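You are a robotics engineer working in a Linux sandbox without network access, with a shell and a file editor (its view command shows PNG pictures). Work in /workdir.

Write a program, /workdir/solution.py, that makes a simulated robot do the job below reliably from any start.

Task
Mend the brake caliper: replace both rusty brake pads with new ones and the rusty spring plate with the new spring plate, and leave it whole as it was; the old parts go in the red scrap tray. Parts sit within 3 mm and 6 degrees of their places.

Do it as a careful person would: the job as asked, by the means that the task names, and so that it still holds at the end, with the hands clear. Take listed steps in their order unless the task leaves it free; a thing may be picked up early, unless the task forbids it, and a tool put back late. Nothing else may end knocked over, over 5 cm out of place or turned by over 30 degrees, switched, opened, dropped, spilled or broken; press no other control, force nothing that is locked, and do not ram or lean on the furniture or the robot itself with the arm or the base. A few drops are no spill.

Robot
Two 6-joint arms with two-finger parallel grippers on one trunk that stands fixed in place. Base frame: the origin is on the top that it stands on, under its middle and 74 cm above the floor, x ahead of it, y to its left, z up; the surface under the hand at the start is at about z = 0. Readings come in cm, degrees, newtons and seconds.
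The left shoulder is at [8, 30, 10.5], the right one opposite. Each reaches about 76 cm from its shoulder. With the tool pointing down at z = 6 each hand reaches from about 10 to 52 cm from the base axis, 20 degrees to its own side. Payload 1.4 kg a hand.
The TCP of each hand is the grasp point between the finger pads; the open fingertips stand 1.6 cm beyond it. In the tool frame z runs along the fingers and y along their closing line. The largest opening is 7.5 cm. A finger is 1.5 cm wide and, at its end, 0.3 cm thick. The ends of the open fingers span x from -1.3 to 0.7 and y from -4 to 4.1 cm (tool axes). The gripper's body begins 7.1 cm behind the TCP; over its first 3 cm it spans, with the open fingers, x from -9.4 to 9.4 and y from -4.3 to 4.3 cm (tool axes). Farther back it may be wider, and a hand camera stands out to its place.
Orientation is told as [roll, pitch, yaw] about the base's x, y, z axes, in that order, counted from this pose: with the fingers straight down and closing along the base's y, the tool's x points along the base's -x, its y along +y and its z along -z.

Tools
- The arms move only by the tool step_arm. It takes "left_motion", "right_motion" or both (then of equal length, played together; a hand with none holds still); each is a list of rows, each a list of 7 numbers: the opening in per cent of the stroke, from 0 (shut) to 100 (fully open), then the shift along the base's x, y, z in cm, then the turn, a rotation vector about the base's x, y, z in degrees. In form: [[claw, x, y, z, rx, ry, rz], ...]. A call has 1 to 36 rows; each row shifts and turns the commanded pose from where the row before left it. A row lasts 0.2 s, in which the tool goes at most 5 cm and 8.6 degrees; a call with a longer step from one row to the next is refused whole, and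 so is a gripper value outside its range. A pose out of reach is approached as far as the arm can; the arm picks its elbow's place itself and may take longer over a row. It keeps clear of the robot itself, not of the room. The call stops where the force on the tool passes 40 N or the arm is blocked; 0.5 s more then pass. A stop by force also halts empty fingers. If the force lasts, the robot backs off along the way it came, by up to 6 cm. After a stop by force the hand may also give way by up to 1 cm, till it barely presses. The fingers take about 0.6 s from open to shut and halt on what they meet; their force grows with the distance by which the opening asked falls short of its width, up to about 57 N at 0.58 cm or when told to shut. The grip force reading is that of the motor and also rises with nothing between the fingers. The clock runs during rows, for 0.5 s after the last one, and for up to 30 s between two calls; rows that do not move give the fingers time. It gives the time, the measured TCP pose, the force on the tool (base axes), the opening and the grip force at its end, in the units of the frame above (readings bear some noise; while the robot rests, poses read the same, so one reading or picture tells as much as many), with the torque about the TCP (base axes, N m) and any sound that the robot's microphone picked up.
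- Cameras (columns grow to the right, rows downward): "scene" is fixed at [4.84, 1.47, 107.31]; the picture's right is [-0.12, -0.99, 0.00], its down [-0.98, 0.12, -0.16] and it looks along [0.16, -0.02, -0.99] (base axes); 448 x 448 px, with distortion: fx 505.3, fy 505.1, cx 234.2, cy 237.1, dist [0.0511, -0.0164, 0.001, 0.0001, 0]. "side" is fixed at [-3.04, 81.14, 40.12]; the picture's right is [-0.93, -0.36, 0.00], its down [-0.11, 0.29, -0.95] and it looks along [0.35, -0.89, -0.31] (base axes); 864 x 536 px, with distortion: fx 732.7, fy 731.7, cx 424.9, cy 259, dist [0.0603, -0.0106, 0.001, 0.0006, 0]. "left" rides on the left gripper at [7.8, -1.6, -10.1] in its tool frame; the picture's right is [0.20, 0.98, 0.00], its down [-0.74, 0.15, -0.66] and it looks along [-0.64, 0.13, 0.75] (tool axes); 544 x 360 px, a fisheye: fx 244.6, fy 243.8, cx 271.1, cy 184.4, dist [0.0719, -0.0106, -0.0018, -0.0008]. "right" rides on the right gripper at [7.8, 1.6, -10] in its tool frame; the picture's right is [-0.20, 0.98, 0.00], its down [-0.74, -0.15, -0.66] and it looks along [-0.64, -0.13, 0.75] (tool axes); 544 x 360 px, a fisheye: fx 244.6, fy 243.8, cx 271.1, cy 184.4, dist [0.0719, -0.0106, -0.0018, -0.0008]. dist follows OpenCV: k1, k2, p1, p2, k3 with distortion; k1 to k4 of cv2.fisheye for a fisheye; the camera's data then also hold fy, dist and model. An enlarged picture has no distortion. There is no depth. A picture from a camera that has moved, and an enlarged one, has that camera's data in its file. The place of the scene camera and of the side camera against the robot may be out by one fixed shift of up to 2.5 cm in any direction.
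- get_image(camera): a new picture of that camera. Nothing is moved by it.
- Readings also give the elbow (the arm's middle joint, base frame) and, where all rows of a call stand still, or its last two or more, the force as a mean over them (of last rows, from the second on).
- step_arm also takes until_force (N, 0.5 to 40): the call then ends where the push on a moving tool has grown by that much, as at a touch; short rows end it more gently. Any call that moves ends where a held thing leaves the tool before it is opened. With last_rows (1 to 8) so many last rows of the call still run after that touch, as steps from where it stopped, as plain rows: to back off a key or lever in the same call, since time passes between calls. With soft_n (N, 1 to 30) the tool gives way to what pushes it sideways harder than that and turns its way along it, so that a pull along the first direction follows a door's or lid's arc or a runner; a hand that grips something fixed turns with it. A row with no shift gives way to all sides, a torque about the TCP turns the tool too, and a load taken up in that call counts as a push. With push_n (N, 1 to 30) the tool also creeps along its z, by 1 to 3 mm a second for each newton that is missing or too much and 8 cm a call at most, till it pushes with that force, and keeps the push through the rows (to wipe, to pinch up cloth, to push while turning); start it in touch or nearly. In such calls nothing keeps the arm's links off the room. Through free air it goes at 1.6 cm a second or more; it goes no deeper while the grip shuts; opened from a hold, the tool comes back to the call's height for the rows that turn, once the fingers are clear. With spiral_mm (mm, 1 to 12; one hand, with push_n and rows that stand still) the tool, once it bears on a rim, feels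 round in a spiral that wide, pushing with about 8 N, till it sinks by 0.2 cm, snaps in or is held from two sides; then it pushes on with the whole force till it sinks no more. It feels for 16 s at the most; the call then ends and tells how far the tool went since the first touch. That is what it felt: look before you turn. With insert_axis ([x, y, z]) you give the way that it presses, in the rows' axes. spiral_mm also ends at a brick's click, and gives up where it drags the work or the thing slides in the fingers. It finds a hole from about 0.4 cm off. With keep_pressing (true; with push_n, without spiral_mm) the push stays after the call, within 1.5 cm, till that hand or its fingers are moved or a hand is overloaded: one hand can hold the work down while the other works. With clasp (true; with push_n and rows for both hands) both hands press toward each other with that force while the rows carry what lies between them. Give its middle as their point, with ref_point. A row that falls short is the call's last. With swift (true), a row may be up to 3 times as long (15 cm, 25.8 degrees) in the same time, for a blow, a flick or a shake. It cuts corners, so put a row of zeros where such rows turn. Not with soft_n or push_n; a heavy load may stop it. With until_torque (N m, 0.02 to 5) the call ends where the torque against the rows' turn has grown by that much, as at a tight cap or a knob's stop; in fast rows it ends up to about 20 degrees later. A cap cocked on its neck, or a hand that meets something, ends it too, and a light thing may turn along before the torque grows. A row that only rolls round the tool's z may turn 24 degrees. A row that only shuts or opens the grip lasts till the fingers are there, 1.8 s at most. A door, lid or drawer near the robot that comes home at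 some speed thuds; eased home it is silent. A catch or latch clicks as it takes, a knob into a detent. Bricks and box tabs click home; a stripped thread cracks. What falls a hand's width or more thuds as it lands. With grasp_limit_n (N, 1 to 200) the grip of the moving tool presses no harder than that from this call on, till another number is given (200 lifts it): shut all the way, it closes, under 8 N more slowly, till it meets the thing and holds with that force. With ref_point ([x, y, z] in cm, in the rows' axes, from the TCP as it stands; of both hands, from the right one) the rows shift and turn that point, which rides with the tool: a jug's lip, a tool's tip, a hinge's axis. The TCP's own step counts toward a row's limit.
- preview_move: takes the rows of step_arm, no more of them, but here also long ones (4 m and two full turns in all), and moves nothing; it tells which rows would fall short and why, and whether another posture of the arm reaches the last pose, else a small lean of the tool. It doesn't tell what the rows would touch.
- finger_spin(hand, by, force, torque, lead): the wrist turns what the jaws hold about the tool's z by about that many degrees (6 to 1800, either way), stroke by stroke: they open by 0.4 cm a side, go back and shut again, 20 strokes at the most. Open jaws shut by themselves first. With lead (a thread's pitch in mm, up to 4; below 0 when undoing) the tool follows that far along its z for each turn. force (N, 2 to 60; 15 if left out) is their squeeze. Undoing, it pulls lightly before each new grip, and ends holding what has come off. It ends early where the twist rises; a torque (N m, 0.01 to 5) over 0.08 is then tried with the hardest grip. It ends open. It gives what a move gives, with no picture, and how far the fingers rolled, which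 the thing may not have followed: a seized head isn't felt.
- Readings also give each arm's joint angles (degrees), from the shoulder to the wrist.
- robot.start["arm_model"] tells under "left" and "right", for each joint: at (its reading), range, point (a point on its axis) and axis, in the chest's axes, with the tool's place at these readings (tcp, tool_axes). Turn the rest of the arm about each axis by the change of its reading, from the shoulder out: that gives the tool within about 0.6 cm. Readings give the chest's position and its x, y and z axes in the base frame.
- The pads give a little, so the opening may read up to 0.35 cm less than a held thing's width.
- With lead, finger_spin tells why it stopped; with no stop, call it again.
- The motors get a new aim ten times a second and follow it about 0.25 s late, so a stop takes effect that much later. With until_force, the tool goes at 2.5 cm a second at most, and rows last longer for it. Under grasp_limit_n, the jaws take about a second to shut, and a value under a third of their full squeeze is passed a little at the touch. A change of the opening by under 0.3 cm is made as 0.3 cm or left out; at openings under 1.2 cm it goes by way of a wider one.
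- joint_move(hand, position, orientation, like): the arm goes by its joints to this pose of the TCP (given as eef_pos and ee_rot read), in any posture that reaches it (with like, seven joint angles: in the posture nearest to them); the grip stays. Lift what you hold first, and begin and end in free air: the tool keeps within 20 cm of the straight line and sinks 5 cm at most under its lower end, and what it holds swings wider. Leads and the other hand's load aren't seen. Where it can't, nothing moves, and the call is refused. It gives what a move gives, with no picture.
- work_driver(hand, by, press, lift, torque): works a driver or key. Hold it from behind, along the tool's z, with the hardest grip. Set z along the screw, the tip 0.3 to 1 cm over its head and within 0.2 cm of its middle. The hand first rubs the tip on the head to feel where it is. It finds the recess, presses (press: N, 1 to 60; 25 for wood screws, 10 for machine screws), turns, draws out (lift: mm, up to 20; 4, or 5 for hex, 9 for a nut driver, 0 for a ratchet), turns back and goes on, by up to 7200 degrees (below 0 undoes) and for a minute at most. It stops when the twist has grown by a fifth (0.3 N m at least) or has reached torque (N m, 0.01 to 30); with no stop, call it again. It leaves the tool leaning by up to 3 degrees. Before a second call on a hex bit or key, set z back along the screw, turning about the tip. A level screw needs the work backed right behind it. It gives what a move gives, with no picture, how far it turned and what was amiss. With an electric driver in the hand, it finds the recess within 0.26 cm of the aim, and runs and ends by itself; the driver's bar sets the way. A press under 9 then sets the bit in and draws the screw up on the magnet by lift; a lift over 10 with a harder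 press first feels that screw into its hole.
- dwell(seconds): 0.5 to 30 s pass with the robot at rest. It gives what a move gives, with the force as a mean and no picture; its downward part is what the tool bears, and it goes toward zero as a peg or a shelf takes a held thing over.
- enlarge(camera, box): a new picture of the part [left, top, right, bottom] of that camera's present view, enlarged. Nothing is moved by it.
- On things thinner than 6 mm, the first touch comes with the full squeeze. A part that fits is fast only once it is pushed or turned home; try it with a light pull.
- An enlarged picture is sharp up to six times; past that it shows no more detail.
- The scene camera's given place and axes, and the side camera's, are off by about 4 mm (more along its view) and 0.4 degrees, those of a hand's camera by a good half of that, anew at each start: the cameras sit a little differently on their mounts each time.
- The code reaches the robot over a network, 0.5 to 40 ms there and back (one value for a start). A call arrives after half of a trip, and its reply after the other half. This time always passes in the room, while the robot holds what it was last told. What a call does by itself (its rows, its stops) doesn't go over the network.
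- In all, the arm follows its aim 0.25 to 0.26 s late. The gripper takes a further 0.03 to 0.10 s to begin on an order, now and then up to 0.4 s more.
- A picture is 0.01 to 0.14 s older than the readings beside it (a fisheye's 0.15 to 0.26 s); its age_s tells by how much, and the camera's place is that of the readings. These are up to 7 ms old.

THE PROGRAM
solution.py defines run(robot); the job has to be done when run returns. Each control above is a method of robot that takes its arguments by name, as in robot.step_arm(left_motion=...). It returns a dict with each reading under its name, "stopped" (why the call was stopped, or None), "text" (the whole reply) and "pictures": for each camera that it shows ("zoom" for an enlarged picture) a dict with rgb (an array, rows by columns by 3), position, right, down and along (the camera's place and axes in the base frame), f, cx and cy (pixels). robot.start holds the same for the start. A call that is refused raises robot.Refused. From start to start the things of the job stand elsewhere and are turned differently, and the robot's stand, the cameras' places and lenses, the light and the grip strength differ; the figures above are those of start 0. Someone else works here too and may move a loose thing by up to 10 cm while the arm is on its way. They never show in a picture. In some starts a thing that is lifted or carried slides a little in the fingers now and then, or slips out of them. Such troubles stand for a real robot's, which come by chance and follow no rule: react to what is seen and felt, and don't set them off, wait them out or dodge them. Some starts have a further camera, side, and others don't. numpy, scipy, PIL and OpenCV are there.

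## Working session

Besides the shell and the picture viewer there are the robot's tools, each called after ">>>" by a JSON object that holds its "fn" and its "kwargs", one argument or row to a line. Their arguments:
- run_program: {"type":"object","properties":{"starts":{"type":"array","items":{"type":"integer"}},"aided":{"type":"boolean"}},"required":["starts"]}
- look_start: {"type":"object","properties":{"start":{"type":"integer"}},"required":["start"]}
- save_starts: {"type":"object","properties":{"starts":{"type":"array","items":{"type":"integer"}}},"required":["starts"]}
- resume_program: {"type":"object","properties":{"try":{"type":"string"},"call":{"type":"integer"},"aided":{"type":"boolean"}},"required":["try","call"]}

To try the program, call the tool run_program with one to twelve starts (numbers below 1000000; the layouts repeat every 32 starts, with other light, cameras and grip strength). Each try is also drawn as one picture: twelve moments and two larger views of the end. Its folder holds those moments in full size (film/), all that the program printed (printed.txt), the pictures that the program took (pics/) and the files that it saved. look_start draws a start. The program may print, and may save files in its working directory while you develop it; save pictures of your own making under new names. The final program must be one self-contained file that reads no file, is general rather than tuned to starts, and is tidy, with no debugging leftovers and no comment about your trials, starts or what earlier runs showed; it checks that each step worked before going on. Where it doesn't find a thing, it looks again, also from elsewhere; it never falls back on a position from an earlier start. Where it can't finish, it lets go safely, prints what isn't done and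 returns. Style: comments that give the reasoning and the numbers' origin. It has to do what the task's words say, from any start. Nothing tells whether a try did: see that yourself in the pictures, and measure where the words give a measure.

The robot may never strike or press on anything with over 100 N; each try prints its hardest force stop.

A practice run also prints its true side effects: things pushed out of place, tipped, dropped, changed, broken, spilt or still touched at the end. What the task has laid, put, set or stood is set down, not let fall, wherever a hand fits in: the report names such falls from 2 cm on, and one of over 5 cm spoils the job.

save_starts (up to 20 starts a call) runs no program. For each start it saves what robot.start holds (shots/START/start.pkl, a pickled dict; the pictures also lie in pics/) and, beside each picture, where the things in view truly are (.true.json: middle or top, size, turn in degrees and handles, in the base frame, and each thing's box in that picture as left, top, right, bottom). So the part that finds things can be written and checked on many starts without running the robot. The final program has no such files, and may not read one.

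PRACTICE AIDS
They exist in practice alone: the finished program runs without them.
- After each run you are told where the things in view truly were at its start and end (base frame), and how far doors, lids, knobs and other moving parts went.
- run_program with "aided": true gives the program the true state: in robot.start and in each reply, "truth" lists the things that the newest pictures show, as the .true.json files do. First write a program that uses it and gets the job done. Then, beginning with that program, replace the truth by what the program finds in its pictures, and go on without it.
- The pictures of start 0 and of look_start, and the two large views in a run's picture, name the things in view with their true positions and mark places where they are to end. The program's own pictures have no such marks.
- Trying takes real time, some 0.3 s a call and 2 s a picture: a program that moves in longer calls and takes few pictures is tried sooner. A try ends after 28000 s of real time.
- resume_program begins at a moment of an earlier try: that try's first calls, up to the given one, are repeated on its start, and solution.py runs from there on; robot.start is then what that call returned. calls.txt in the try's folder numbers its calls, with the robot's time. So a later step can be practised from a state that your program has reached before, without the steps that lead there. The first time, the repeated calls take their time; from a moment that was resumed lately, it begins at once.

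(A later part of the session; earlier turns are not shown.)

>>> {"fn": "run_program", "kwargs": {
  "starts": [352,355,357,358,361,364,366,368,369,373,377,382]
}}

```text
start 352: the program ran to its end; ended at 566 s after 466 calls; force stops 0; side effects: none; picture: runs/043_start352/film.png
truly, at the start (base frame, cm): new blue brake pad middle [41.1, 23.5, 4.8], turned -94.0 degrees; new blue brake pad middle [41.5, 29.1, 4.8], turned 86.0 degrees; new spring plate middle [16.6, 20.4, 1.7], turned 178.0 degrees; pad pin middle [27.7, 6.1, 8.4], turned -90.0 degrees; pad pin middle [35.3, 6.1, 8.4], turned -90.0 degrees; rusty brake pad middle [31.5, 5.2, 7.2], turned -90.0 degrees; rusty brake pad middle [31.5, 8.8, 7.2], turned 90.0 degrees; rusty spring plate middle [31.5, 7.0, 8.9], turned -90.0 degrees; red scrap tray inside top [35.0, -24.5, 0.4], turned -90.0 degrees; pad holder middle [41.3, 26.3, 1.2], turned -94.0 degrees; red scrap tray middle [35.0, -24.5, 1.8], turned -90.0 degrees; leaflet middle [62.5, 17.0, 13.3], turned -86.0 degrees; caliper brush middle [62.9, -35.5, 1.9], turned -81.0 degrees; pad paste tub middle [66.0, 49.0, 2.8], turned -102.0 degrees; caliper cleaner aerosol middle [67.0, 62.0, 10.0], turned -82.0 degrees
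truly, at the end (base frame, cm): new blue brake pad middle [31.5, 5.2, 7.2], turned -90.0 degrees; new blue brake pad middle [31.5, 8.8, 7.2], turned 90.0 degrees; new spring plate middle [31.5, 7.1, 8.9], turned 90.0 degrees; pad pin middle [27.7, 6.1, 8.4], turned 0.0 degrees; pad pin middle [35.3, 6.1, 8.4], turned -180.0 degrees; rusty brake pad middle [40.3, -29.9, 1.2], turned -91.0 degrees; rusty brake pad middle [29.8, -30.3, 1.2], turned 89.0 degrees; rusty spring plate middle [29.5, -17.0, 2.1], turned -93.0 degrees; red scrap tray inside top [35.0, -24.5, 0.4], turned -90.0 degrees; red scrap tray middle [35.0, -24.5, 1.8], turned -90.0 degrees; pad holder middle [41.3, 26.3, 1.2], turned -94.0 degrees
The caliper is mended, and the old parts are in the tray.

start 355: the program ran to its end; ended at 611 s after 492 calls; force stops 0; side effects: none; picture: runs/043_start355/film.png
truly, at the start (base frame, cm): new blue brake pad middle [19.8, -22.5, 4.8], turned -84.0 degrees; new blue brake pad middle [19.3, -16.9, 4.8], turned 96.0 degrees; new spring plate middle [17.9, 0.6, 1.7], turned 151.0 degrees; pad pin middle [36.5, -25.6, 8.4], turned -45.0 degrees; pad pin middle [41.8, -20.2, 8.4], turned -45.0 degrees; rusty brake pad middle [39.8, -23.6, 7.2], turned -45.0 degrees; rusty brake pad middle [37.2, -21.0, 7.2], turned 135.0 degrees; rusty spring plate middle [38.5, -22.3, 8.9], turned -45.0 degrees; red scrap tray inside top [63.3, -42.1, 0.4], turned -45.0 degrees; pad paste tub middle [33.2, 31.8, 2.8], turned -57.0 degrees; caliper cleaner aerosol middle [24.7, 41.7, 10.0], turned -37.0 degrees; pad holder middle [19.6, -19.7, 1.2], turned -84.0 degrees; red scrap tray middle [63.3, -42.1, 1.8], turned -45.0 degrees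; leaflet middle [59.7, -0.8, 13.3], turned -48.0 degrees
truly, at the end (base frame, cm): new blue brake pad middle [39.8, -23.5, 7.2], turned -45.0 degrees; new blue brake pad middle [37.2, -21.0, 7.2], turned 135.0 degrees; new spring plate middle [38.4, -22.2, 8.9], turned -45.0 degrees; pad pin middle [36.5, -25.6, 8.4], turned -129.0 degrees; pad pin middle [41.8, -20.2, 8.4], turned 45.0 degrees; rusty brake pad middle [71.2, -42.0, 1.2], turned -44.0 degrees; rusty brake pad middle [63.9, -49.8, 1.2], turned 136.0 degrees; rusty spring plate middle [53.9, -40.6, 2.1], turned -44.0 degrees; red scrap tray inside top [63.3, -42.1, 0.4], turned -45.0 degrees; caliper cleaner aerosol middle [24.7, 41.7, 10.0], turned -37.0 degrees; pad paste tub middle [33.2, 31.8, 2.8], turned -57.0 degrees; pad holder middle [19.6, -19.7, 1.2], turned -84.0 degrees
The caliper is mended, and the old parts are in the tray.

start 357: the program ran to its end; ended at 575 s after 467 calls; force stops 0; side effects: none; picture: runs/043_start357/film.png
truly, at the start (base frame, cm): new blue brake pad middle [30.9, 22.7, 4.8], turned -92.0 degrees; new blue brake pad middle [31.0, 28.3, 4.8], turned 88.0 degrees; new spring plate middle [15.8, 7.2, 1.7], turned -12.0 degrees; pad pin middle [27.7, 6.1, 8.4], turned -90.0 degrees; pad pin middle [35.3, 6.1, 8.4], turned -90.0 degrees; rusty brake pad middle [31.5, 5.2, 7.2], turned -90.0 degrees; rusty brake pad middle [31.5, 8.8, 7.2], turned 90.0 degrees; rusty spring plate middle [31.5, 7.0, 8.9], turned -90.0 degrees; red scrap tray inside top [35.0, -24.5, 0.4], turned -90.0 degrees; red scrap tray middle [35.0, -24.5, 1.8], turned -90.0 degrees; pad holder middle [31.0, 25.5, 1.2], turned -92.0 degrees; caliper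 brush middle [62.9, -35.5, 1.9], turned -81.0 degrees; leaflet middle [59.7, 9.5, 13.3], turned -93.0 degrees; caliper cleaner aerosol middle [67.0, 62.0, 10.0], turned -82.0 degrees
truly, at the end (base frame, cm): new blue brake pad middle [31.5, 5.2, 7.2], turned -90.0 degrees; new blue brake pad middle [31.5, 8.8, 7.2], turned 90.0 degrees; new spring plate middle [31.5, 7.0, 8.9], turned -90.0 degrees; pad pin middle [27.7, 6.1, 8.4], turned 0.0 degrees; pad pin middle [35.3, 6.1, 8.4], turned -5.0 degrees; rusty brake pad middle [40.2, -30.0, 1.2], turned -92.0 degrees; rusty brake pad middle [29.7, -30.1, 1.2], turned 88.0 degrees; rusty spring plate middle [29.6, -16.9, 2.1], turned -95.0 degrees; red scrap tray inside top [35.0, -24.5, 0.4], turned -90.0 degrees; pad holder middle [31.0, 25.5, 1.2], turned -92.0 degrees; red scrap tray middle [35.0, -24.5, 1.8], turned -90.0 degrees
The caliper is mended, and the old parts are in the tray.

start 358: the program ran to its end; ended at 616 s after 466 calls; force stops 0; side effects: none; picture: runs/043_start358/film.png
truly, at the start (base frame, cm): new blue brake pad middle [36.5, 27.3, 4.8], turned -78.0 degrees; new blue brake pad middle [35.3, 32.8, 4.8], turned 102.0 degrees; new spring plate middle [47.0, 18.8, 1.7], turned -174.0 degrees; pad pin middle [27.7, 6.1, 8.4], turned -90.0 degrees; pad pin middle [35.3, 6.1, 8.4], turned -90.0 degrees; rusty brake pad middle [31.5, 5.2, 7.2], turned -90.0 degrees; rusty brake pad middle [31.5, 8.8, 7.2], turned 90.0 degrees; rusty spring plate middle [31.5, 7.0, 8.9], turned -90.0 degrees; red scrap tray inside top [35.0, -24.5, 0.4], turned -90.0 degrees; pad holder middle [35.9, 30.0, 1.2], turned -78.0 degrees; red scrap tray middle [35.0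, -24.5, 1.8], turned -90.0 degrees; caliper brush middle [62.9, -35.5, 1.9], turned -81.0 degrees; leaflet middle [62.4, 12.4, 13.3], turned -89.0 degrees; pad paste tub middle [66.0, 49.0, 2.8], turned -102.0 degrees; caliper cleaner aerosol middle [67.0, 62.0, 10.0], turned -82.0 degrees
truly, at the end (base frame, cm): new blue brake pad middle [31.5, 5.2, 7.2], turned -90.0 degrees; new blue brake pad middle [31.5, 8.8, 7.2], turned 90.0 degrees; new spring plate middle [31.5, 7.0, 8.9], turned 90.0 degrees; pad pin middle [27.7, 6.1, 8.4], turned -173.0 degrees; pad pin middle [35.3, 6.1, 8.4], turned -5.0 degrees; rusty brake pad middle [40.4, -30.1, 1.2], turned -90.0 degrees; rusty brake pad middle [30.1, -30.3, 1.2], turned 90.0 degrees; rusty spring plate middle [29.5, -16.9, 2.1], turned -96.0 degrees; red scrap tray inside top [35.0, -24.5, 0.4], turned -90.0 degrees; pad holder middle [35.9, 30.0, 1.2], turned -78.0 degrees; red scrap tray middle [35.0, -24.5, 1.8], turned -90.0 degrees
The caliper is mended, and the old parts are in the tray.

start 361: the program ran to its end; ended at 634 s after 529 calls; force stops 0; side effects: none; picture: runs/043_start361/film.png
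truly, at the start (base frame, cm): new blue brake pad middle [22.1, -17.2, 4.8], turned -35.0 degrees; new blue brake pad middle [17.5, -14.0, 4.8], turned 145.0 degrees; new spring plate middle [15.4, 0.5, 1.7], turned 142.0 degrees; pad pin middle [36.5, -25.6, 8.4], turned -45.0 degrees; pad pin middle [41.8, -20.2, 8.4], turned -45.0 degrees; rusty brake pad middle [39.8, -23.6, 7.2], turned -45.0 degrees; rusty brake pad middle [37.2, -21.0, 7.2], turned 135.0 degrees; rusty spring plate middle [38.5, -22.3, 8.9], turned -45.0 degrees; red scrap tray inside top [63.3, -42.1, 0.4], turned -45.0 degrees; pad paste tub middle [33.2, 31.8, 2.8], turned -57.0 degrees; caliper cleaner aerosol middle [24.7, 41.7, 10.0], turned -37.0 degrees; leaflet middle [50.2, -4.6, 13.3], turned -47.0 degrees; pad holder middle [19.8, -15.6, 1.2], turned -35.0 degrees; red scrap tray middle [63.3, -42.1, 1.8], turned -45.0 degrees; sleeve case middle [74.6, 46.5, 16.8], turned 140.0 degrees; sleeve case lid middle [73.6, 45.4, 22.3], turned to -0.0 degrees (shut 0.0, open 105.0)
truly, at the end (base frame, cm): new blue brake pad middle [39.8, -23.6, 7.2], turned -45.0 degrees; new blue brake pad middle [37.2, -21.0, 7.2], turned 135.0 degrees; new spring plate middle [38.5, -22.1, 8.9], turned 135.0 degrees; pad pin middle [36.5, -25.6, 8.4], turned -135.0 degrees; pad pin middle [41.8, -20.2, 8.4], turned -136.0 degrees; rusty brake pad middle [70.6, -42.4, 1.2], turned -50.0 degrees; rusty brake pad middle [63.1, -50.3, 1.2], turned 130.0 degrees; rusty spring plate middle [54.4, -40.6, 2.1], turned -45.0 degrees; red scrap tray inside top [63.3, -42.1, 0.4], turned -45.0 degrees; caliper cleaner aerosol middle [24.7, 41.7, 10.0], turned -37.0 degrees; pad paste tub middle [33.2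, 31.8, 2.8], turned -57.0 degrees; pad holder middle [19.9, -15.6, 1.2], turned -35.0 degrees
truly, parts that move: sleeve case lid turns from 0 (shut) to 105 (open) degrees: -0 at the start, -0 to -0 on the way, -0 at the end
The caliper is mended, and the old parts are in the tray.

start 364: the program ran to its end; ended at 549 s after 463 calls; force stops 0; side effects: none; picture: runs/043_start364/film.png
truly, at the start (base frame, cm): new blue brake pad middle [29.4, -9.9, 4.8], turned -56.0 degrees; new blue brake pad middle [26.3, -5.3, 4.8], turned 124.0 degrees; new spring plate middle [22.3, 5.1, 1.7], turned -110.0 degrees; pad pin middle [36.5, -25.6, 8.4], turned -45.0 degrees; pad pin middle [41.8, -20.2, 8.4], turned -45.0 degrees; rusty brake pad middle [39.8, -23.6, 7.2], turned -45.0 degrees; rusty brake pad middle [37.2, -21.0, 7.2], turned 135.0 degrees; rusty spring plate middle [38.5, -22.3, 8.9], turned -45.0 degrees; red scrap tray inside top [63.3, -42.1, 0.4], turned -45.0 degrees; pad paste tub middle [33.2, 31.8, 2.8], turned -57.0 degrees; caliper cleaner aerosol middle [24.7, 41.7, 10.0], turned -37.0 degrees; pad holder middle [27.9, -7.6, 1.2], turned -56.0 degrees; red scrap tray middle [63.3, -42.1, 1.8], turned -45.0 degrees; leaflet middle [51.9, 1.5, 13.3], turned -43.0 degrees
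truly, at the end (base frame, cm): new blue brake pad middle [39.9, -23.5, 7.2], turned -45.0 degrees; new blue brake pad middle [37.2, -21.1, 7.2], turned 135.0 degrees; new spring plate middle [38.6, -22.2, 8.9], turned 135.0 degrees; pad pin middle [36.5, -25.6, 8.4], turned -135.0 degrees; pad pin middle [41.8, -20.2, 8.4], turned -135.0 degrees; rusty brake pad middle [70.8, -42.4, 1.2], turned -50.0 degrees; rusty brake pad middle [63.1, -50.5, 1.2], turned 130.0 degrees; rusty spring plate middle [54.2, -40.6, 2.1], turned -45.0 degrees; red scrap tray inside top [63.3, -42.1, 0.4], turned -45.0 degrees; caliper cleaner aerosol middle [24.7, 41.7, 10.0], turned -37.0 degrees; pad paste tub middle [33.2, 31.8, 2.8], turned -57.0 degrees
The caliper is mended, and the old parts are in the tray.

start 366: the program ran to its end; ended at 619 s after 460 calls; force stops 0; side effects: none; picture: runs/043_start366/film.png
truly, at the start (base frame, cm): new blue brake pad middle [41.7, 21.4, 4.8], turned -89.0 degrees; new blue brake pad middle [41.6, 27.0, 4.8], turned 91.0 degrees; new spring plate middle [39.3, 37.1, 1.7], turned -71.0 degrees; pad pin middle [27.7, 6.1, 8.4], turned -90.0 degrees; pad pin middle [35.3, 6.1, 8.4], turned -90.0 degrees; rusty brake pad middle [31.5, 5.2, 7.2], turned -90.0 degrees; rusty brake pad middle [31.5, 8.8, 7.2], turned 90.0 degrees; rusty spring plate middle [31.5, 7.0, 8.9], turned -90.0 degrees; red scrap tray inside top [35.0, -24.5, 0.4], turned -90.0 degrees; pad holder middle [41.7, 24.2, 1.2], turned -89.0 degrees; red scrap tray middle [35.0, -24.5, 1.8], turned -90.0 degrees; caliper brush middle [62.9, -35.5, 1.9], turned -81.0 degrees; pad paste tub middle [66.0, 49.0, 2.8], turned -102.0 degrees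; leaflet middle [61.5, 2.5, 13.3], turned -87.0 degrees; caliper cleaner aerosol middle [67.0, 62.0, 10.0], turned -82.0 degrees
truly, at the end (base frame, cm): new blue brake pad middle [31.5, 5.3, 7.2], turned -90.0 degrees; new blue brake pad middle [31.4, 8.8, 7.2], turned 90.0 degrees; new spring plate middle [31.5, 7.0, 8.9], turned 90.0 degrees; pad pin middle [27.7, 6.1, 8.4], turned 0.0 degrees; pad pin middle [35.3, 6.1, 8.4], turned -4.0 degrees; rusty brake pad middle [40.2, -30.0, 1.2], turned -92.0 degrees; rusty brake pad middle [29.8, -30.3, 1.2], turned 88.0 degrees; rusty spring plate middle [29.6, -16.7, 2.1], turned -94.0 degrees; red scrap tray inside top [35.0, -24.5, 0.4], turned -90.0 degrees; red scrap tray middle [35.0, -24.5, 1.8], turned -90.0 degrees; pad holder middle [41.7, 24.2, 1.2], turned -89.0 degrees
The caliper is mended, and the old parts are in the tray.

start 368: the program ran to its end; ended at 572 s after 469 calls; force stops 0; side effects: none; picture: runs/043_start368/film.png
truly, at the start (base frame, cm): new blue brake pad middle [15.8, -9.5, 4.8], turned -61.0 degrees; new blue brake pad middle [13.1, -4.6, 4.8], turned 119.0 degrees; new spring plate middle [12.0, 19.0, 1.7], turned 114.0 degrees; pad pin middle [29.4, -25.6, 8.4], turned -45.0 degrees; pad pin middle [34.8, -20.2, 8.4], turned -45.0 degrees; rusty brake pad middle [32.8, -23.6, 7.2], turned -45.0 degrees; rusty brake pad middle [30.2, -21.0, 7.2], turned 135.0 degrees; rusty spring plate middle [31.5, -22.3, 8.9], turned -45.0 degrees; red scrap tray inside top [56.2, -42.1, 0.4], turned -45.0 degrees; pad paste tub middle [26.2, 31.8, 2.8], turned -57.0 degrees; caliper cleaner aerosol middle [17.7, 41.7, 10.0], turned -37.0 degrees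; pad holder middle [14.5, -7.0, 1.2], turned -61.0 degrees; red scrap tray middle [56.2, -42.1, 1.8], turned -45.0 degrees; leaflet middle [58.1, -5.0, 13.3], turned -47.0 degrees; sleeve case middle [67.5, 46.5, 16.8], turned 140.0 degrees; sleeve case lid middle [66.5, 45.4, 22.3], turned to -0.0 degrees (shut 0.0, open 105.0)
truly, at the end (base frame, cm): new blue brake pad middle [32.7, -23.5, 7.2], turned -45.0 degrees; new blue brake pad middle [30.1, -21.1, 7.2], turned 135.0 degrees; new spring plate middle [31.5, -22.2, 8.9], turned -45.0 degrees; pad pin middle [29.4, -25.6, 8.4], turned 45.0 degrees; pad pin middle [34.8, -20.2, 8.4], turned -135.0 degrees; rusty brake pad middle [63.8, -41.9, 1.2], turned -46.0 degrees; rusty brake pad middle [56.5, -49.7, 1.2], turned 134.0 degrees; rusty spring plate middle [47.2, -40.6, 2.1], turned -46.0 degrees; red scrap tray inside top [56.2, -42.1, 0.4], turned -45.0 degrees; caliper cleaner aerosol middle [17.7, 41.7, 10.0], turned -37.0 degrees; pad paste tub middle [26.2, 31.8, 2.8], turned -57.0 degrees
truly, parts that move: sleeve case lid turns from 0 (shut) to 105 (open) degrees: -0 at the start, -0 to -0 on the way, -0 at the end
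The caliper is mended, and the old parts are in the tray.

start 369: the program ran to its end; ended at 570 s after 463 calls; force stops 0; side effects: none; picture: runs/043_start369/film.png
truly, at the start (base frame, cm): new blue brake pad middle [17.2, -16.5, 4.8], turned -77.0 degrees; new blue brake pad middle [15.9, -11.0, 4.8], turned 103.0 degrees; new spring plate middle [14.8, 5.1, 1.7], turned -68.0 degrees; pad pin middle [36.5, -25.6, 8.4], turned -45.0 degrees; pad pin middle [41.8, -20.2, 8.4], turned -45.0 degrees; rusty brake pad middle [39.8, -23.6, 7.2], turned -45.0 degrees; rusty brake pad middle [37.2, -21.0, 7.2], turned 135.0 degrees; rusty spring plate middle [38.5, -22.3, 8.9], turned -45.0 degrees; red scrap tray inside top [63.3, -42.1, 0.4], turned -45.0 degrees; pad paste tub middle [33.2, 31.8, 2.8], turned -57.0 degrees; caliper cleaner aerosol middle [24.7, 41.7, 10.0], turned -37.0 degrees; leaflet middle [52.9, 0.5, 13.3], turned -32.0 degrees; red scrap tray middle [63.3, -42.1, 1.8], turned -45.0 degrees; pad holder middle [16.6, -13.8, 1.2], turned -77.0 degrees; sleeve case middle [74.6, 46.5, 16.8], turned 140.0 degrees; sleeve case lid middle [73.6, 45.4, 22.3], turned to -0.0 degrees (shut 0.0, open 105.0)
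truly, at the end (base frame, cm): new blue brake pad middle [39.8, -23.5, 7.2], turned -45.0 degrees; new blue brake pad middle [37.3, -21.0, 7.2], turned 135.0 degrees; new spring plate middle [38.6, -22.2, 8.9], turned 135.0 degrees; pad pin middle [36.5, -25.6, 8.4], turned 45.0 degrees; pad pin middle [41.8, -20.2, 8.4], turned -131.0 degrees; rusty brake pad middle [70.7, -42.4, 1.2], turned -50.0 degrees; rusty brake pad middle [63.1, -50.5, 1.2], turned 130.0 degrees; rusty spring plate middle [54.1, -40.5, 2.1], turned -46.0 degrees; red scrap tray inside top [63.3, -42.1, 0.4], turned -45.0 degrees; caliper cleaner aerosol middle [24.7, 41.7, 10.0], turned -37.0 degrees; pad paste tub middle [33.2, 31.8, 2.8], turned -57.0 degrees; pad holder middle [16.7, -14.4, 1.2], turned -77.0 degrees
truly, parts that move: sleeve case lid turns from 0 (shut) to 105 (open) degrees: -0 at the start, -0 to -0 on the way, -0 at the end
The caliper is mended, and the old parts are in the tray.

start 373: the program ran to its end; ended at 561 s after 472 calls; force stops 0; side effects: none; picture: runs/043_start373/film.png
truly, at the start (base frame, cm): new blue brake pad middle [24.7, 22.3, 4.8], turned -92.0 degrees; new blue brake pad middle [24.9, 27.9, 4.8], turned 88.0 degrees; new spring plate middle [40.2, 27.0, 1.7], turned -47.0 degrees; pad pin middle [27.7, 6.1, 8.4], turned -90.0 degrees; pad pin middle [35.3, 6.1, 8.4], turned -90.0 degrees; rusty brake pad middle [31.5, 5.2, 7.2], turned -90.0 degrees; rusty brake pad middle [31.5, 8.8, 7.2], turned 90.0 degrees; rusty spring plate middle [31.5, 7.0, 8.9], turned -90.0 degrees; red scrap tray inside top [35.0, -24.5, 0.4], turned -90.0 degrees; red scrap tray middle [35.0, -24.5, 1.8], turned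 -90.0 degrees; pad holder middle [24.8, 25.1, 1.2], turned -92.0 degrees; caliper brush middle [62.9, -35.5, 1.9], turned -81.0 degrees; pad paste tub middle [66.0, 49.0, 2.8], turned -102.0 degrees; leaflet middle [59.5, -0.2, 13.3], turned -90.0 degrees; caliper cleaner aerosol middle [67.0, 62.0, 10.0], turned -82.0 degrees
truly, at the end (base frame, cm): new blue brake pad middle [31.6, 5.2, 7.2], turned -90.0 degrees; new blue brake pad middle [31.6, 8.8, 7.2], turned 90.0 degrees; new spring plate middle [31.3, 7.1, 8.9], turned -90.0 degrees; pad pin middle [27.7, 6.1, 8.4], turned -1.0 degrees; pad pin middle [35.3, 6.1, 8.4], turned -180.0 degrees; rusty brake pad middle [40.3, -29.9, 1.2], turned -91.0 degrees; rusty brake pad middle [29.8, -30.5, 1.2], turned 89.0 degrees; rusty spring plate middle [29.6, -16.8, 2.1], turned -99.0 degrees; red scrap tray inside top [35.0, -24.5, 0.4], turned -90.0 degrees; pad holder middle [24.8, 25.1, 1.2], turned -92.0 degrees; red scrap tray middle [35.0, -24.5, 1.8], turned -90.0 degrees
The caliper is mended, and the old parts are in the tray.

start 377: the program ran to its end; ended at 603 s after 470 calls; force stops 0; side effects: none; picture: runs/043_start377/film.png
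truly, at the start (base frame, cm): new blue brake pad middle [15.5, -13.6, 4.8], turned -64.0 degrees; new blue brake pad middle [13.0, -8.6, 4.8], turned 116.0 degrees; new spring plate middle [8.7, 11.7, 1.7], turned 4.0 degrees; pad pin middle [36.5, -25.6, 8.4], turned -45.0 degrees; pad pin middle [41.8, -20.2, 8.4], turned -45.0 degrees; rusty brake pad middle [39.8, -23.6, 7.2], turned -45.0 degrees; rusty brake pad middle [37.2, -21.0, 7.2], turned 135.0 degrees; rusty spring plate middle [38.5, -22.3, 8.9], turned -45.0 degrees; red scrap tray inside top [63.3, -42.1, 0.4], turned -45.0 degrees; pad paste tub middle [33.2, 31.8, 2.8], turned -57.0 degrees; caliper cleaner aerosol middle [24.7, 41.7, 10.0], turned -37.0 degrees; leaflet middle [51.5, -0.7, 13.3], turned -34.0 degrees; red scrap tray middle [63.3, -42.1, 1.8], turned -45.0 degrees; pad holder middle [14.2, -11.1, 1.2], turned -64.0 degrees; sleeve case middle [74.6, 46.5, 16.8], turned 140.0 degrees; sleeve case lid middle [73.6, 45.4, 22.3], turned to -0.0 degrees (shut 0.0, open 105.0)
truly, at the end (base frame, cm): new blue brake pad middle [39.9, -23.5, 7.2], turned -45.0 degrees; new blue brake pad middle [37.2, -21.0, 7.2], turned 135.0 degrees; new spring plate middle [38.5, -22.2, 8.9], turned 135.0 degrees; pad pin middle [36.5, -25.6, 8.4], turned 44.0 degrees; pad pin middle [41.8, -20.2, 8.4], turned -134.0 degrees; rusty brake pad middle [70.9, -42.2, 1.2], turned 134.0 degrees; rusty brake pad middle [64.0, -50.1, 1.2], turned 134.0 degrees; rusty spring plate middle [54.3, -40.6, 2.1], turned -45.0 degrees; red scrap tray inside top [63.3, -42.1, 0.4], turned -45.0 degrees; caliper cleaner aerosol middle [24.7, 41.7, 10.0], turned -37.0 degrees; pad paste tub middle [33.2, 31.8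, 2.8], turned -57.0 degrees
truly, parts that move: sleeve case lid turns from 0 (shut) to 105 (open) degrees: -0 at the start, -0 to -0 on the way, -0 at the end
The caliper is mended, and the old parts are in the tray.

start 382: the program ran to its end; ended at 576 s after 472 calls; force stops 0; side effects: none; picture: runs/043_start382/film.png
truly, at the start (base frame, cm): new blue brake pad middle [40.3, 22.8, 4.8], turned -92.0 degrees; new blue brake pad middle [40.5, 28.4, 4.8], turned 88.0 degrees; new spring plate middle [16.5, 21.5, 1.7], turned -143.0 degrees; pad pin middle [27.7, 6.1, 8.4], turned -90.0 degrees; pad pin middle [35.3, 6.1, 8.4], turned -90.0 degrees; rusty brake pad middle [31.5, 5.2, 7.2], turned -90.0 degrees; rusty brake pad middle [31.5, 8.8, 7.2], turned 90.0 degrees; rusty spring plate middle [31.5, 7.0, 8.9], turned -90.0 degrees; red scrap tray inside top [35.0, -24.5, 0.4], turned -90.0 degrees; pad holder middle [40.4, 25.6, 1.2], turned -92.0 degrees; red scrap tray middle [35.0, -24.5, 1.8], turned -90.0 degrees; caliper brush middle [62.9, -35.5, 1.9], turned -81.0 degrees; leaflet middle [60.3, 9.3, 13.3], turned -86.0 degrees; pad paste tub middle [66.0, 49.0, 2.8], turned -102.0 degrees; caliper cleaner aerosol middle [67.0, 62.0, 10.0], turned -82.0 degrees
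truly, at the end (base frame, cm): new blue brake pad middle [31.6, 5.2, 7.2], turned -90.0 degrees; new blue brake pad middle [31.5, 8.8, 7.2], turned 90.0 degrees; new spring plate middle [31.4, 7.1, 8.9], turned -90.0 degrees; pad pin middle [27.7, 6.1, 8.4], turned -2.0 degrees; pad pin middle [35.3, 6.1, 8.4], turned -7.0 degrees; rusty brake pad middle [40.3, -29.9, 1.2], turned -90.0 degrees; rusty brake pad middle [30.0, -30.2, 1.2], turned 90.0 degrees; rusty spring plate middle [29.7, -16.8, 2.1], turned -98.0 degrees; red scrap tray inside top [35.0, -24.5, 0.4], turned -90.0 degrees; red scrap tray middle [35.0, -24.5, 1.8], turned -90.0 degrees; pad holder middle [40.4, 25.5, 1.2], turned -92.0 degrees
The caliper is mended, and the old parts are in the tray.
```

```bash
cd /workdir && cmp solution.py /tmp/final_candidate.py && echo "solution.py unchanged" && ls runs | grep '^04[23]' && ls runs/043_start361 runs/043_start361/film && for d in runs/043_start*; do echo "== $d: $(cat $d/printed.txt | tr '\n' '|' | cut -c1-400)"; done; head -5 runs/043_start361/calls.txt
```

```text
solution.py unchanged
042_start336
043_start352
043_start355
043_start357
043_start358
043_start361
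043_start364
043_start366
043_start368
043_start369
043_start373
043_start377
043_start382
runs/043_start361:
calls.txt
film
film.png
pics
printed.txt
solution.py

runs/043_start361/film:
00_0s.png
01_23s.png
02_63s.png
03_88s.png
04_109s.png
05_145s.png
06_204s.png
07_264s.png
08_325s.png
09_401s.png
10_550s.png
11_634s.png
== runs/043_start352: The caliper is mended, and the old parts are in the tray.|
== runs/043_start355: The caliper is mended, and the old parts are in the tray.|
== runs/043_start357: The caliper is mended, and the old parts are in the tray.|
== runs/043_start358: The caliper is mended, and the old parts are in the tray.|
== runs/043_start361: The caliper is mended, and the old parts are in the tray.|
== runs/043_start364: The caliper is mended, and the old parts are in the tray.|
== runs/043_start366: The caliper is mended, and the old parts are in the tray.|
== runs/043_start368: The caliper is mended, and the old parts are in the tray.|
== runs/043_start369: The caliper is mended, and the old parts are in the tray.|
== runs/043_start373: The caliper is mended, and the old parts are in the tray.|
== runs/043_start377: The caliper is mended, and the old parts are in the tray.|
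== runs/043_start382: The caliper is mended, and the old parts are in the tray.|
1 2.2 s step_arm
2 5.3 s step_arm
3 7.5 s step_arm
4 10.6 s step_arm
5 11.9 s step_arm
```

View /workdir/runs/043_start361/film.png

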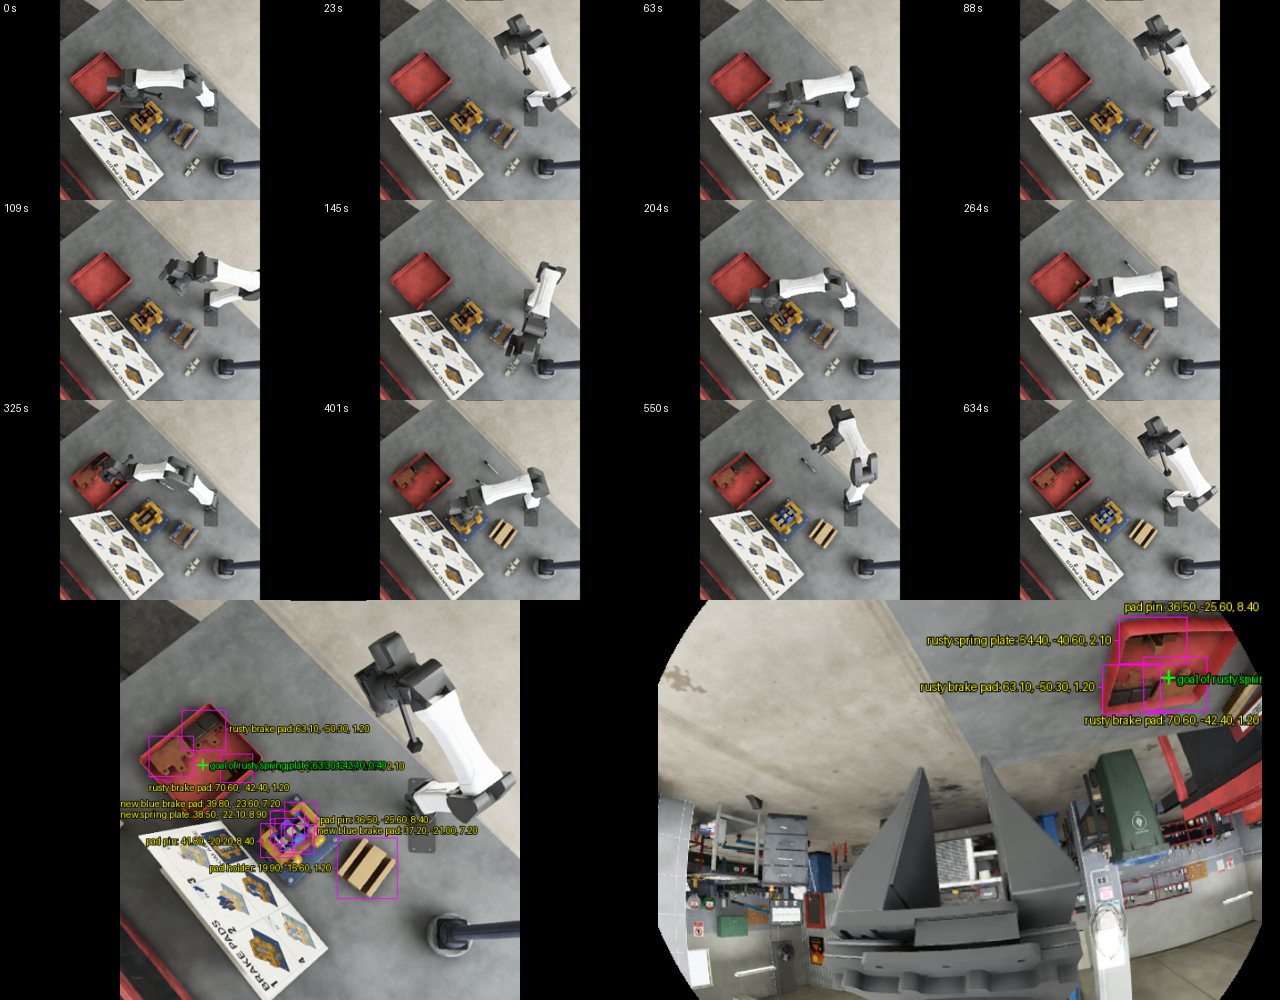

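```bash
cd /workdir && cat src/k_job.py
```

```text
# ---------------------------------------------------------------------------
# The steps of the job. Each can be begun again from wherever a try left its part.
# ---------------------------------------------------------------------------

ROLLS = [turn(x=roll) for roll in (0, 10, -10, 20, -20, 30, -30)]  # the hand may stand at any of these about a pin
PIN_WAY = (move(), move(0.5, 0, 5), move(11))  # a pin that the hand holds: home, from above, and drawn out
TIGHT = 4.0  # a pin sits tight over this much of its way
FIRM = 25.0  # the task's most force for a push fit


class Job(Hand):

    # -- parts in the caliper

    def seat(self, part):
        return self.caliper.T @ part.seat

    def misfit(self, part, T):
        """How far a part at pose T is along its way out of its seat, how far beside that way, and how much turned."""
        middle, out = pose(part.shape.middle), unit(part.way_out)
        off = gap(middle, inv(self.seat(part)) @ part.alike(T, self.seat(part)) @ middle)
        return off[:3] @ out, norm(np.cross(off[:3], out)), norm(off[3:])

    def is_lodged(self, part, T):
        along, beside, turned_by = self.misfit(part, T)
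        return along < norm(part.way_out) - 0.3 and beside < 0.7 and turned_by < 10

    def is_home(self, part):
        """By the task's 0.3 cm and 6 degrees."""
        along, beside, turned_by = self.misfit(part, part.T)
        return part.carrier is self.caliper and np.hypot(along, beside) < 0.3 and turned_by < 6

    def sight_lodged(self, part):
        """Set right the place of a part that is in its seat or on its way out of it; tells whether it is there."""
        seat = self.seat(part)
        part.put(seat @ pose(part.way_out / 2))
        pic, fits = self.picture(part, 0.5 + norm(part.way_out) / 3), []
        sizes = [0.5, 0.05, 0.05, 0.5, 0.5, 0.5] if part.shape is PIN else [0.15, 0.15, 0.4, 1.5, 1.5, 1.5]
        for shift in part.shifts():
            fits.append(self.fit(pic, part, 0.5, doubt(sizes, pose(part.shape.middle)), seat @ pose(shift)))
            if fits[0].score > 0.45:
                break
        fit = max(fits, key=lambda f: f.score)
        part.put(fit.T if fit.score > SEEN else seat, self.caliper)
        return fit.score > SEEN

    def serves(self, part, T, margin):
        """Whether the arm, with the tool at T on a part, reaches all along the part's way in and out."""
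        ends = [self.seat(part), self.seat(part) @ pose(part.way_out)]
        return any(self.plan.allows([end @ roll @ T for end in ends], 0, self.things, margin=margin)
                   for roll in (ROLLS if part.shape is PIN else [move()]))

    def suited(self, part):
        return [grasp for grasp in part.proper if self.serves(part, grasp.T, 4)]

    def fetch(self, part):
        """Get a part into the hand by a grasp that suits its seat; if need be, set it down in a handier way first."""
        wanted = self.suited(part)
        for _ in range(4):
            if self.plan.held is None:
                self.pick(part, wanted)
            self.sight_held()
            T = inv(self.plan.grip)
            misses = [gap(T, grasp.T) for grasp in wanted]
            if any(norm(d[:3]) < 1.2 and norm(d[3:]) < 14 for d in misses) and self.serves(part, T, 1):
                return
            self.lay_down(wanted)
        raise Trouble(f"the {part.name} could not be turned right")

    def take_out(self, part):
        """Lift a pad or a spring plate out of the caliper, if it is in there."""
        if part.carrier is self.caliper:
            grasp = first(self.suited(part), f"reach the {part.name}")
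            self.arm.opening = grasp.opening
            self.plan.go(self.plan.eased(move(z=4.5) @ part.T @ grasp.T))
            self.sight_caliper()
            self.close_on(part, grasp, 2.6 * UP)
            self.lift(3)

    def leave(self, part, opening, way):
        """Let go of a part that has gone into its seat, and see that it sits there."""
        if self.misfit(part, self.held_pose())[0] > 0.7:
            raise Trouble(f"the {part.name} did not go all the way in")
        part.put(self.seat(part), self.caliper)
        self.let_go(opening, way)
        if not (self.sight_lodged(part) and self.is_home(part)):
            raise Trouble(f"the {part.name} does not sit right")

    def share_out_pads(self):
        """The new pads are alike: take them in the order, and to the seats, that need no change of grasp."""
        holder, pads = self.bench.holder, self.bench.pads

        def arrange(slots, seats):
            for pad, slot, seat in zip(pads, slots, seats):
                pad.carrier, pad.offset, pad.seat = holder, slot, seat

        def merit(plan):
            arrange(*plan)
            direct = 0
            for pad in pads:
                direct += any(self.holds(pad, pad.T, self.suited(pad)))
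                pad.put(self.seat(pad), self.caliper)
            return direct

        if all(pad.carrier is holder for pad in pads):
            orders = itertools.permutations([pad.offset for pad in pads]), itertools.permutations(PAD_SEATS)
            arrange(*max(itertools.product(*orders), key=merit))

    def fit_pad(self, pad):
        arm, plan = self.arm, self.plan
        if self.is_home(pad):
            return
        self.share_out_pads()
        self.take_out(pad)
        self.fetch(pad)
        plan.go(self.at(self.seat(pad) @ move(-0.6, 0, 7.4)))
        self.sight_caliper()
        self.sight_held()
        seat = self.seat(pad)
        # In between the bridges, well clear of the wall; then along the wall past the disc's top; then down freely.
        start = self.at(seat @ move(-0.6, 0, 7.0))
        arm.settle(start, 0.1, apply(plan.grip, (0, 0, 0)))
        if not arm.push(start, -2.5 * UP, 0.5, 0.35):
            raise Trouble("a new pad caught on a bridge")
        arm.push(self.at(seat @ move(-0.6, 0, 4.5)), 0.85 * seat[:3, 0], 0.45, 1.0)
        if not arm.push(self.at(seat @ move(0.25, 0, 4.5)), -1.8 * UP, 0.6, 0.4):
            raise Trouble("a new pad caught on the disc")
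        arm.push(self.at(seat @ move(-0.1, 0, 2.7)), -2.8 * UP, 0.6, 0.4)
        self.leave(pad, 2.4, 4.5 * UP)

    def fit_spring(self, spring):
        arm, plan = self.arm, self.plan
        if self.is_home(spring):
            return
        self.take_out(spring)
        self.fetch(spring)

        def over(x, z, roll):
            T = self.seat(spring) @ move(x, 0, z)
            return plan.eased(self.at(T @ turn(y=roll)), T[:3, 3], self.caliper.T[:3, 0])

        plan.go(over(0.35, 5.8, -14))
        self.sight_caliper()
        self.sight_held()
        # It has 0.1 cm of play between the pads' tabs. So it is rolled, goes in with its low side first,
        # and is laid against that tab before the high side follows.
        arm.settle(over(0.35, 5.4, -14), 0.1, apply(plan.grip, (0, 0, 0)))
        for x, z, roll in [(0.35, 4.9, -14), (0.35, 4.35, -14), (0, 4.35, -14), (-0.35, 4.35, -14),
                           (-0.35, 3.85, -14), (-0.3, 3.35, -14), (-0.1, 2.8, -7), (0, 2.2, 0),
                           (0, 1.6, 0), (0, 1.1, 0), (0, 0.5, 0), (0, -0.1, 0)]:
            goal = over(x, z, roll)
            arm.play([arm.angles(goal)])
            if arm.T[2, 3] - goal[2, 3] > 0.4 and z > 0:
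                raise Trouble("the new spring plate caught")
        self.leave(spring, 2.8, 5 * UP)

    # -- pins

    def stance(self, pin, grasps, sense):
        """A roll about a pin's seat, and a grasp, with which the hand can push the pin in (-1) or pull it out (1).

        Those come first where the wrist is far enough from its limits to lead by the full force.
        """
        seat = self.seat(pin)

        def weak(option):
            roll, grasp = option
            return not self.arm.can_bear(seat @ roll @ move(TIGHT) @ grasp.T, sense * FIRM * seat[:3, 0])

        options = sorted(((roll, grasp) for grasp in grasps for roll in ROLLS), key=weak)
        return first(((roll, grasp) for roll, grasp in options
                      if self.plan.allows([seat @ roll @ M @ grasp.T for M in PIN_WAY],
                                          grasp.opening, [pin], room=0.05, margin=10)), "work a pin")

    def grip_pin(self, pin, sense):
        """Take hold of the head of a pin that is in the caliper; gives its seat, rolled as the hand stands."""
        roll, grasp = self.stance(pin, pin.pulling, sense)
        pin.put(pin.alike(pin.T, self.seat(pin) @ roll), self.caliper)
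        self.arm.opening = grasp.opening
        self.plan.go(pin.T @ PIN_WAY[1] @ grasp.T)
        self.sight_caliper()
        self.close_on(pin, grasp, pin.T[:3, :3] @ (0.2, 0, 2.0))
        return self.seat(pin) @ roll

    def pin_out(self, pin):
        """By how much the held pin stands out of its seat."""
        return self.misfit(pin, self.held_pose())[0]

    def remove_pin(self, pin):
        if pin.carrier is self.caliper:
            seat = self.grip_pin(pin, 1)
            if self.pin_out(pin) < TIGHT:
                self.arm.drive(self.at(seat)[:3, :3], (0, 0, 0.7), seat[:3, 0], TIGHT + 0.5 - self.pin_out(pin))
            if self.pin_out(pin) < TIGHT - 1:
                raise Trouble("a pin is stuck")
            self.arm.glide(self.at(seat @ move(SHAFT + 2)))
        elif self.plan.held is None:
            if pin.middle()[2] < 1 and any(self.holds(pin, pin.T, pin.proper)):
                return
            self.pick(pin, pin.proper)
        self.sight_held()
        self.lay_down(pin.proper)

    def thread_pin(self, pin):
        """Bring the held pin's tip into its hole; gives its seat, rolled as the hand stands."""
        arm, plan = self.arm, self.plan
        roll, _ = self.stance(pin, [pin.proper[0]._replace(T=inv(plan.grip))], -1)
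        # The hole is hidden once the pin is in line with it, so the last look is from above.
        plan.go(self.at(self.seat(pin) @ roll @ move(3, 0, 5)))
        self.sight_caliper()
        seat = self.seat(pin) @ roll
        arm.glide(plan.eased(self.at(seat @ move(SHAFT + 2, 0, 3))))
        self.sight_held()
        arm.glide(self.at(seat @ move(SHAFT + 1.5)))
        # The tip finds the hole from 0.3 cm off. Its height is the least sure, and it sinks a little as it goes.
        for aside, up in [(0, 0), (0, 1), (0, -1), (0, 2), (0, -2), (1, 0), (-1, 0), (0, 3), (0, -3)]:
            start = self.at(seat @ move(SHAFT + 0.7, 0.35 * aside, 0.1 + 0.45 * up))
            arm.settle(start, 0.1, apply(plan.grip, (-SHAFT, 0, 0)))
            if arm.push(start, -2.4 * seat[:3, 0], 0.6, 0.6):
                return seat
        arm.glide(self.at(seat @ move(SHAFT + 1.5)))
        raise Trouble("a pin did not find its hole")

    def fit_pin(self, pin):
        arm = self.arm
        if self.is_home(pin):
            return
        if pin.carrier is self.caliper:
            seat = self.grip_pin(pin, -1)
        else:
            self.fetch(pin)
            seat = self.thread_pin(pin)
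        inward, out = -seat[:3, 0], self.pin_out(pin)
        arm.push(self.at(seat @ move(out)), out * inward, 0.7, 0.9)
        R, point = self.at(seat)[:3, :3], apply(self.plan.grip, (1.4, 0, 0))
        force = arm.drive(R, point, inward, self.pin_out(pin) + 0.5)
        # Stay on it for a moment, then ease off, so that the hand does not spring forward when it opens.
        for share in (0.85, 0.85, 0.1):
            arm.bear(R, share * force * inward, point)
        self.leave(pin, 3.0, seat[:3, :3] @ (0.5, 0, 5))

    # -- the old parts

    def berths(self, part):
        """Ways to lay the held part in the tray: its poses there as it is let go and as it comes to lie.

        The pads go flat to the far wall, where the tipped hand clears the rim, and the spring plate to the
        near one. Only where the floor has no room does a part go on top of another.
        """
        tray, base, is_pad = self.bench.tray, self.arm.real.base[:2], isinstance(part, Pad)
        obstacles, inside = self.plan.obstacles(tray), np.subtract(TRAY_INSIDE, 0.7)
        for height in (0.05, 0.5, 2.0):
            options = []
            for yaw, (rest, tip) in itertools.product(range(0, 360, 15), part.lays[is_pad:]):
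                start, end = (flat(0, 0, yaw, TRAY_FLOOR + height) @ T for T in part.lay(rest, tip))
                P, pointing = apply(end, part.shape.corners)[:, :2], (tray.T @ self.at(start))[:3, 2]
                if pointing[2] < -0.5 and pointing[:2] @ unit(tray.T[:2, 3] - base) > 0.1:
                    for spot in itertools.product(*np.linspace(-inside - P.min(0), inside - P.max(0), 8).T):
                        far = norm(apply(tray.T, (*spot, 0))[:2] - base)
                        cost = 0.2 * abs((yaw + 45) % 90 - 45) + abs(tip) + (-far if is_pad else far)
                        options.append((cost, len(options), move(*spot) @ start, move(*spot) @ end))
            for _, _, start, end in sorted(options):
                goal = self.at(tray.T @ start)
                if (goal[:2, 2] @ unit(goal[:2, 3] - base) > 0.2
                        and distance(apply(tray.T @ end, part.points), obstacles, 0.5) >= 0.5
                        and self.plan.allows([goal, move(z=4) @ goal], parting(goal, self.arm.width),
                                             room=0.4, margin=8)):
                    yield start, end

    def scrap(self, part):
        tray = self.bench.tray
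        if part.carrier is tray:
            return
        self.take_out(part)
        if self.plan.held is None:
            self.pick(part, part.proper)
        self.sight_held()
        for sure in (False, True):
            start, end = first(self.berths(part), f"lay the {part.name} in the tray")
            self.plan.go(move(z=4) @ self.at(tray.T @ start))
            if self.sight(tray, 1.0) or sure:
                break
            if not self.examine(tray):  # it may only be that too little of it showed
                self.seek(tray)
        self.set_down(tray.T @ start, tray.T @ end, tray)

    # -- after trouble

    def withdraw(self):
        """Get the hand out into free air, with the part if that is still in it and comes along."""
        arm, part, start = self.arm, self.plan.held, self.arm.T
        if part:
            part.put(self.held_pose())
            with contextlib.suppress(Trouble):
                arm.glide(start, rest=2)
                if not (part.shape is PIN and self.is_lodged(part, part.T)):
                    return self.lift()
            if arm.width > EMPTY:
                arm.glide(start)
            self.let_go(parting(start, arm.width), 4 * free_side(start))
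        with contextlib.suppress(Trouble):
            self.lift()

    def relocate(self, part, patient):
        """Find a part again, and note whether it is in the caliper or the tray.

        One that has fallen into the tray is to be taken up and laid there properly, while patience lasts.
        """
        bench, lost_at = self.bench, part.T
        if part.carrier is bench.holder:
            with contextlib.suppress(Trouble):
                self.seek(bench.holder)
        T = part.alike(self.find(part), self.seat(part))
        P, middle = apply(T, part.shape.corners), apply(T, part.shape.middle)
        floors = [(bench.tray, TRAY_FLOOR), (bench.holder, TRAY_FLOOR), (self.caliper, 1.0)]
        T = part.settled(T, next((level for thing, level in floors if thing.spans(middle)), 0.0))
        in_tray = bench.tray.spans(middle) and P[:, 2].min() < TRAY_RIM
        laid = part.carrier is bench.tray and bench.tray.spans(P).all()
        scrapped = in_tray and (laid or not patient)
        part.trail.append(lost_at)
        part.put(T, self.caliper if self.is_lodged(part, T) else bench.tray if scrapped else None)

    def persist(self, step, part, tries=8):
        """Do a step. After trouble, see how things stand and begin it again; in the end with a new hold."""
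        for attempt in range(tries):
            try:
                if attempt:
                    self.withdraw()
                    if self.plan.held is None:
                        self.relocate(part, patient=attempt < 4)
                    elif attempt % 3 == 0:
                        self.sight_held()
                        self.lay_down(part.proper)
                return step(self, part)
            except Trouble:
                if attempt == tries - 1:
                    raise

    def stand_back(self):
        """Lay down what is still in the hand, and get clear."""
        for action in (self.withdraw, lambda: self.plan.held and self.lay_down(), self.park):
            with contextlib.suppress(Trouble):
                action()


def begin(robot, bench):
    """Get both arms out of the view, find the caliper, and give the work to the arm that is nearer to it."""
    left, right = Job(robot, "left", bench), Job(robot, "right", bench)
    for job in (left, right):
        job.arm.glide(job.lookout(0, 0), pace=2.5)
        job.park()
    for job, other in ((left, right), (right, left)):
        job.plan.fixed.append((arm_shape(other.arm), np.eye(4)))
    for job in (left, right):
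        if bench.caliper.T is None:
            with contextlib.suppress(Trouble):
                job.seek(bench.caliper)
            job.park()
    if bench.caliper.T is None:
        raise Trouble("not found: caliper")
    return min((left, right), key=lambda job: norm(job.arm.real.base - bench.caliper.middle()))


def run(robot):
    bench, job = Bench(), None
    steps = ([("take out", Job.remove_pin, pin) for pin in bench.pins]
             + [("scrap", Job.scrap, part) for part in bench.old]
             + [("fit", Job.fit_pad, pad) for pad in bench.pads] + [("fit", Job.fit_spring, bench.spring)]
             + [("put back", Job.fit_pin, pin) for pin in bench.pins])
    try:
        job = begin(robot, bench)
        job.calibrate()
        job.seek(bench.tray, bench.holder, bench.spring, least=len(job.stands) + 5)
        for verb, step, part in list(steps):
            try:
                job.persist(step, part)
                steps.remove((verb, step, part))
            except Trouble as trouble:
                if part not in bench.old or part.carrier is bench.caliper or job.plan.held:
                    raise
                print(f"Going on without the {part.name}, which is out of the caliper: {trouble}.")
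                bench.things.remove(part)
    except (Trouble, robot.Refused) as trouble:
        print(f"Gave up: {trouble}.")
    if job:
        job.stand_back()
    print("Not done: " + ", ".join(f"{verb} a {part.name}" for verb, _, part in steps) + "." if steps
          else "The caliper is mended, and the old parts are in the tray.")
```

```bash
cd /workdir && ls runs/042_start336 && head -c 600 runs/042_start336/printed.txt; echo; for s in 361 355 369 364; do echo "== $s: $(ls runs/043_start$s/pics | wc -l) files"; awk '{print $4}' runs/043_start$s/calls.txt | sort | uniq -c | tr '\n' ' '; echo; done; ls runs/043_start361/pics | head -12; ls runs/043_start361/pics | tail -8; awk 'NF>4' runs/043_start*/calls.txt | head; cat dev/mont.py
```

```text
calls.txt
film
film.png
printed.txt
solution.py
start [54.86, -48.66, 4.98] [-50.8, -13.4, 59.7] 0.46 [-15.3, 24.8, 0.0, 111.8, -8.6, 93.4, -70.2] None ["right joints allow a turn about the tool's z of: [190.0, -40.0]"]
open [54.7, -48.57, 4.74] [-49.9, -13.3, 59.5] 7.5 [-15.2, 24.9, 0.0, 111.6, -7.6, 93.4, -70.1] None ["right hand out of reach, approached as far as the arm can: row 1 (row 1: the arm can't take that pose from this posture; short by 0.0 cm and 4.0 degrees)", "right joints allow a turn about the tool's z of: [190.0, -40.0]"]
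again [54.71, -48.57, 4.75] [-49.9, -13.3, 59.5] 7.5 [-15.2, 24.9, 0.0, 111.6, -7.6, 93.4, -70.1] None
== 361: 182 files
     71 dwell      75 enlarge      12 get_image     371 step_arm 
== 355: 164 files
     63 dwell      67 enlarge      11 get_image     351 step_arm 
== 369: 156 files
     59 dwell      63 enlarge      11 get_image     330 step_arm 
== 364: 160 files
     60 dwell      64 enlarge      12 get_image     327 step_arm 
000_left.json
000_left.png
000_right.json
000_right.png
000_scene.json
000_scene.png
000_side.json
000_side.png
008_scene.json
008_scene.png
009_zoom.json
009_zoom.png
532_zoom.json
532_zoom.png
535_zoom.json
535_zoom.png
538_zoom.json
538_zoom.png
574_zoom.json
574_zoom.png
import sys
from PIL import Image
# usage: mont.py out cols scale files...
out,cols,scale=sys.argv[1],int(sys.argv[2]),float(sys.argv[3])
ims=[Image.open(f).convert('RGB') for f in sys.argv[4:]]
ims=[i.resize((int(i.width*scale),int(i.height*scale)),Image.LANCZOS) for i in ims]
w=max(i.width for i in ims);h=max(i.height for i in ims)
rows=(len(ims)+cols-1)//cols
W=Image.new('RGB',(w*cols,h*rows))
for j,i in enumerate(ims): W.paste(i,((j%cols)*w,(j//cols)*h))
W.save(out)
```

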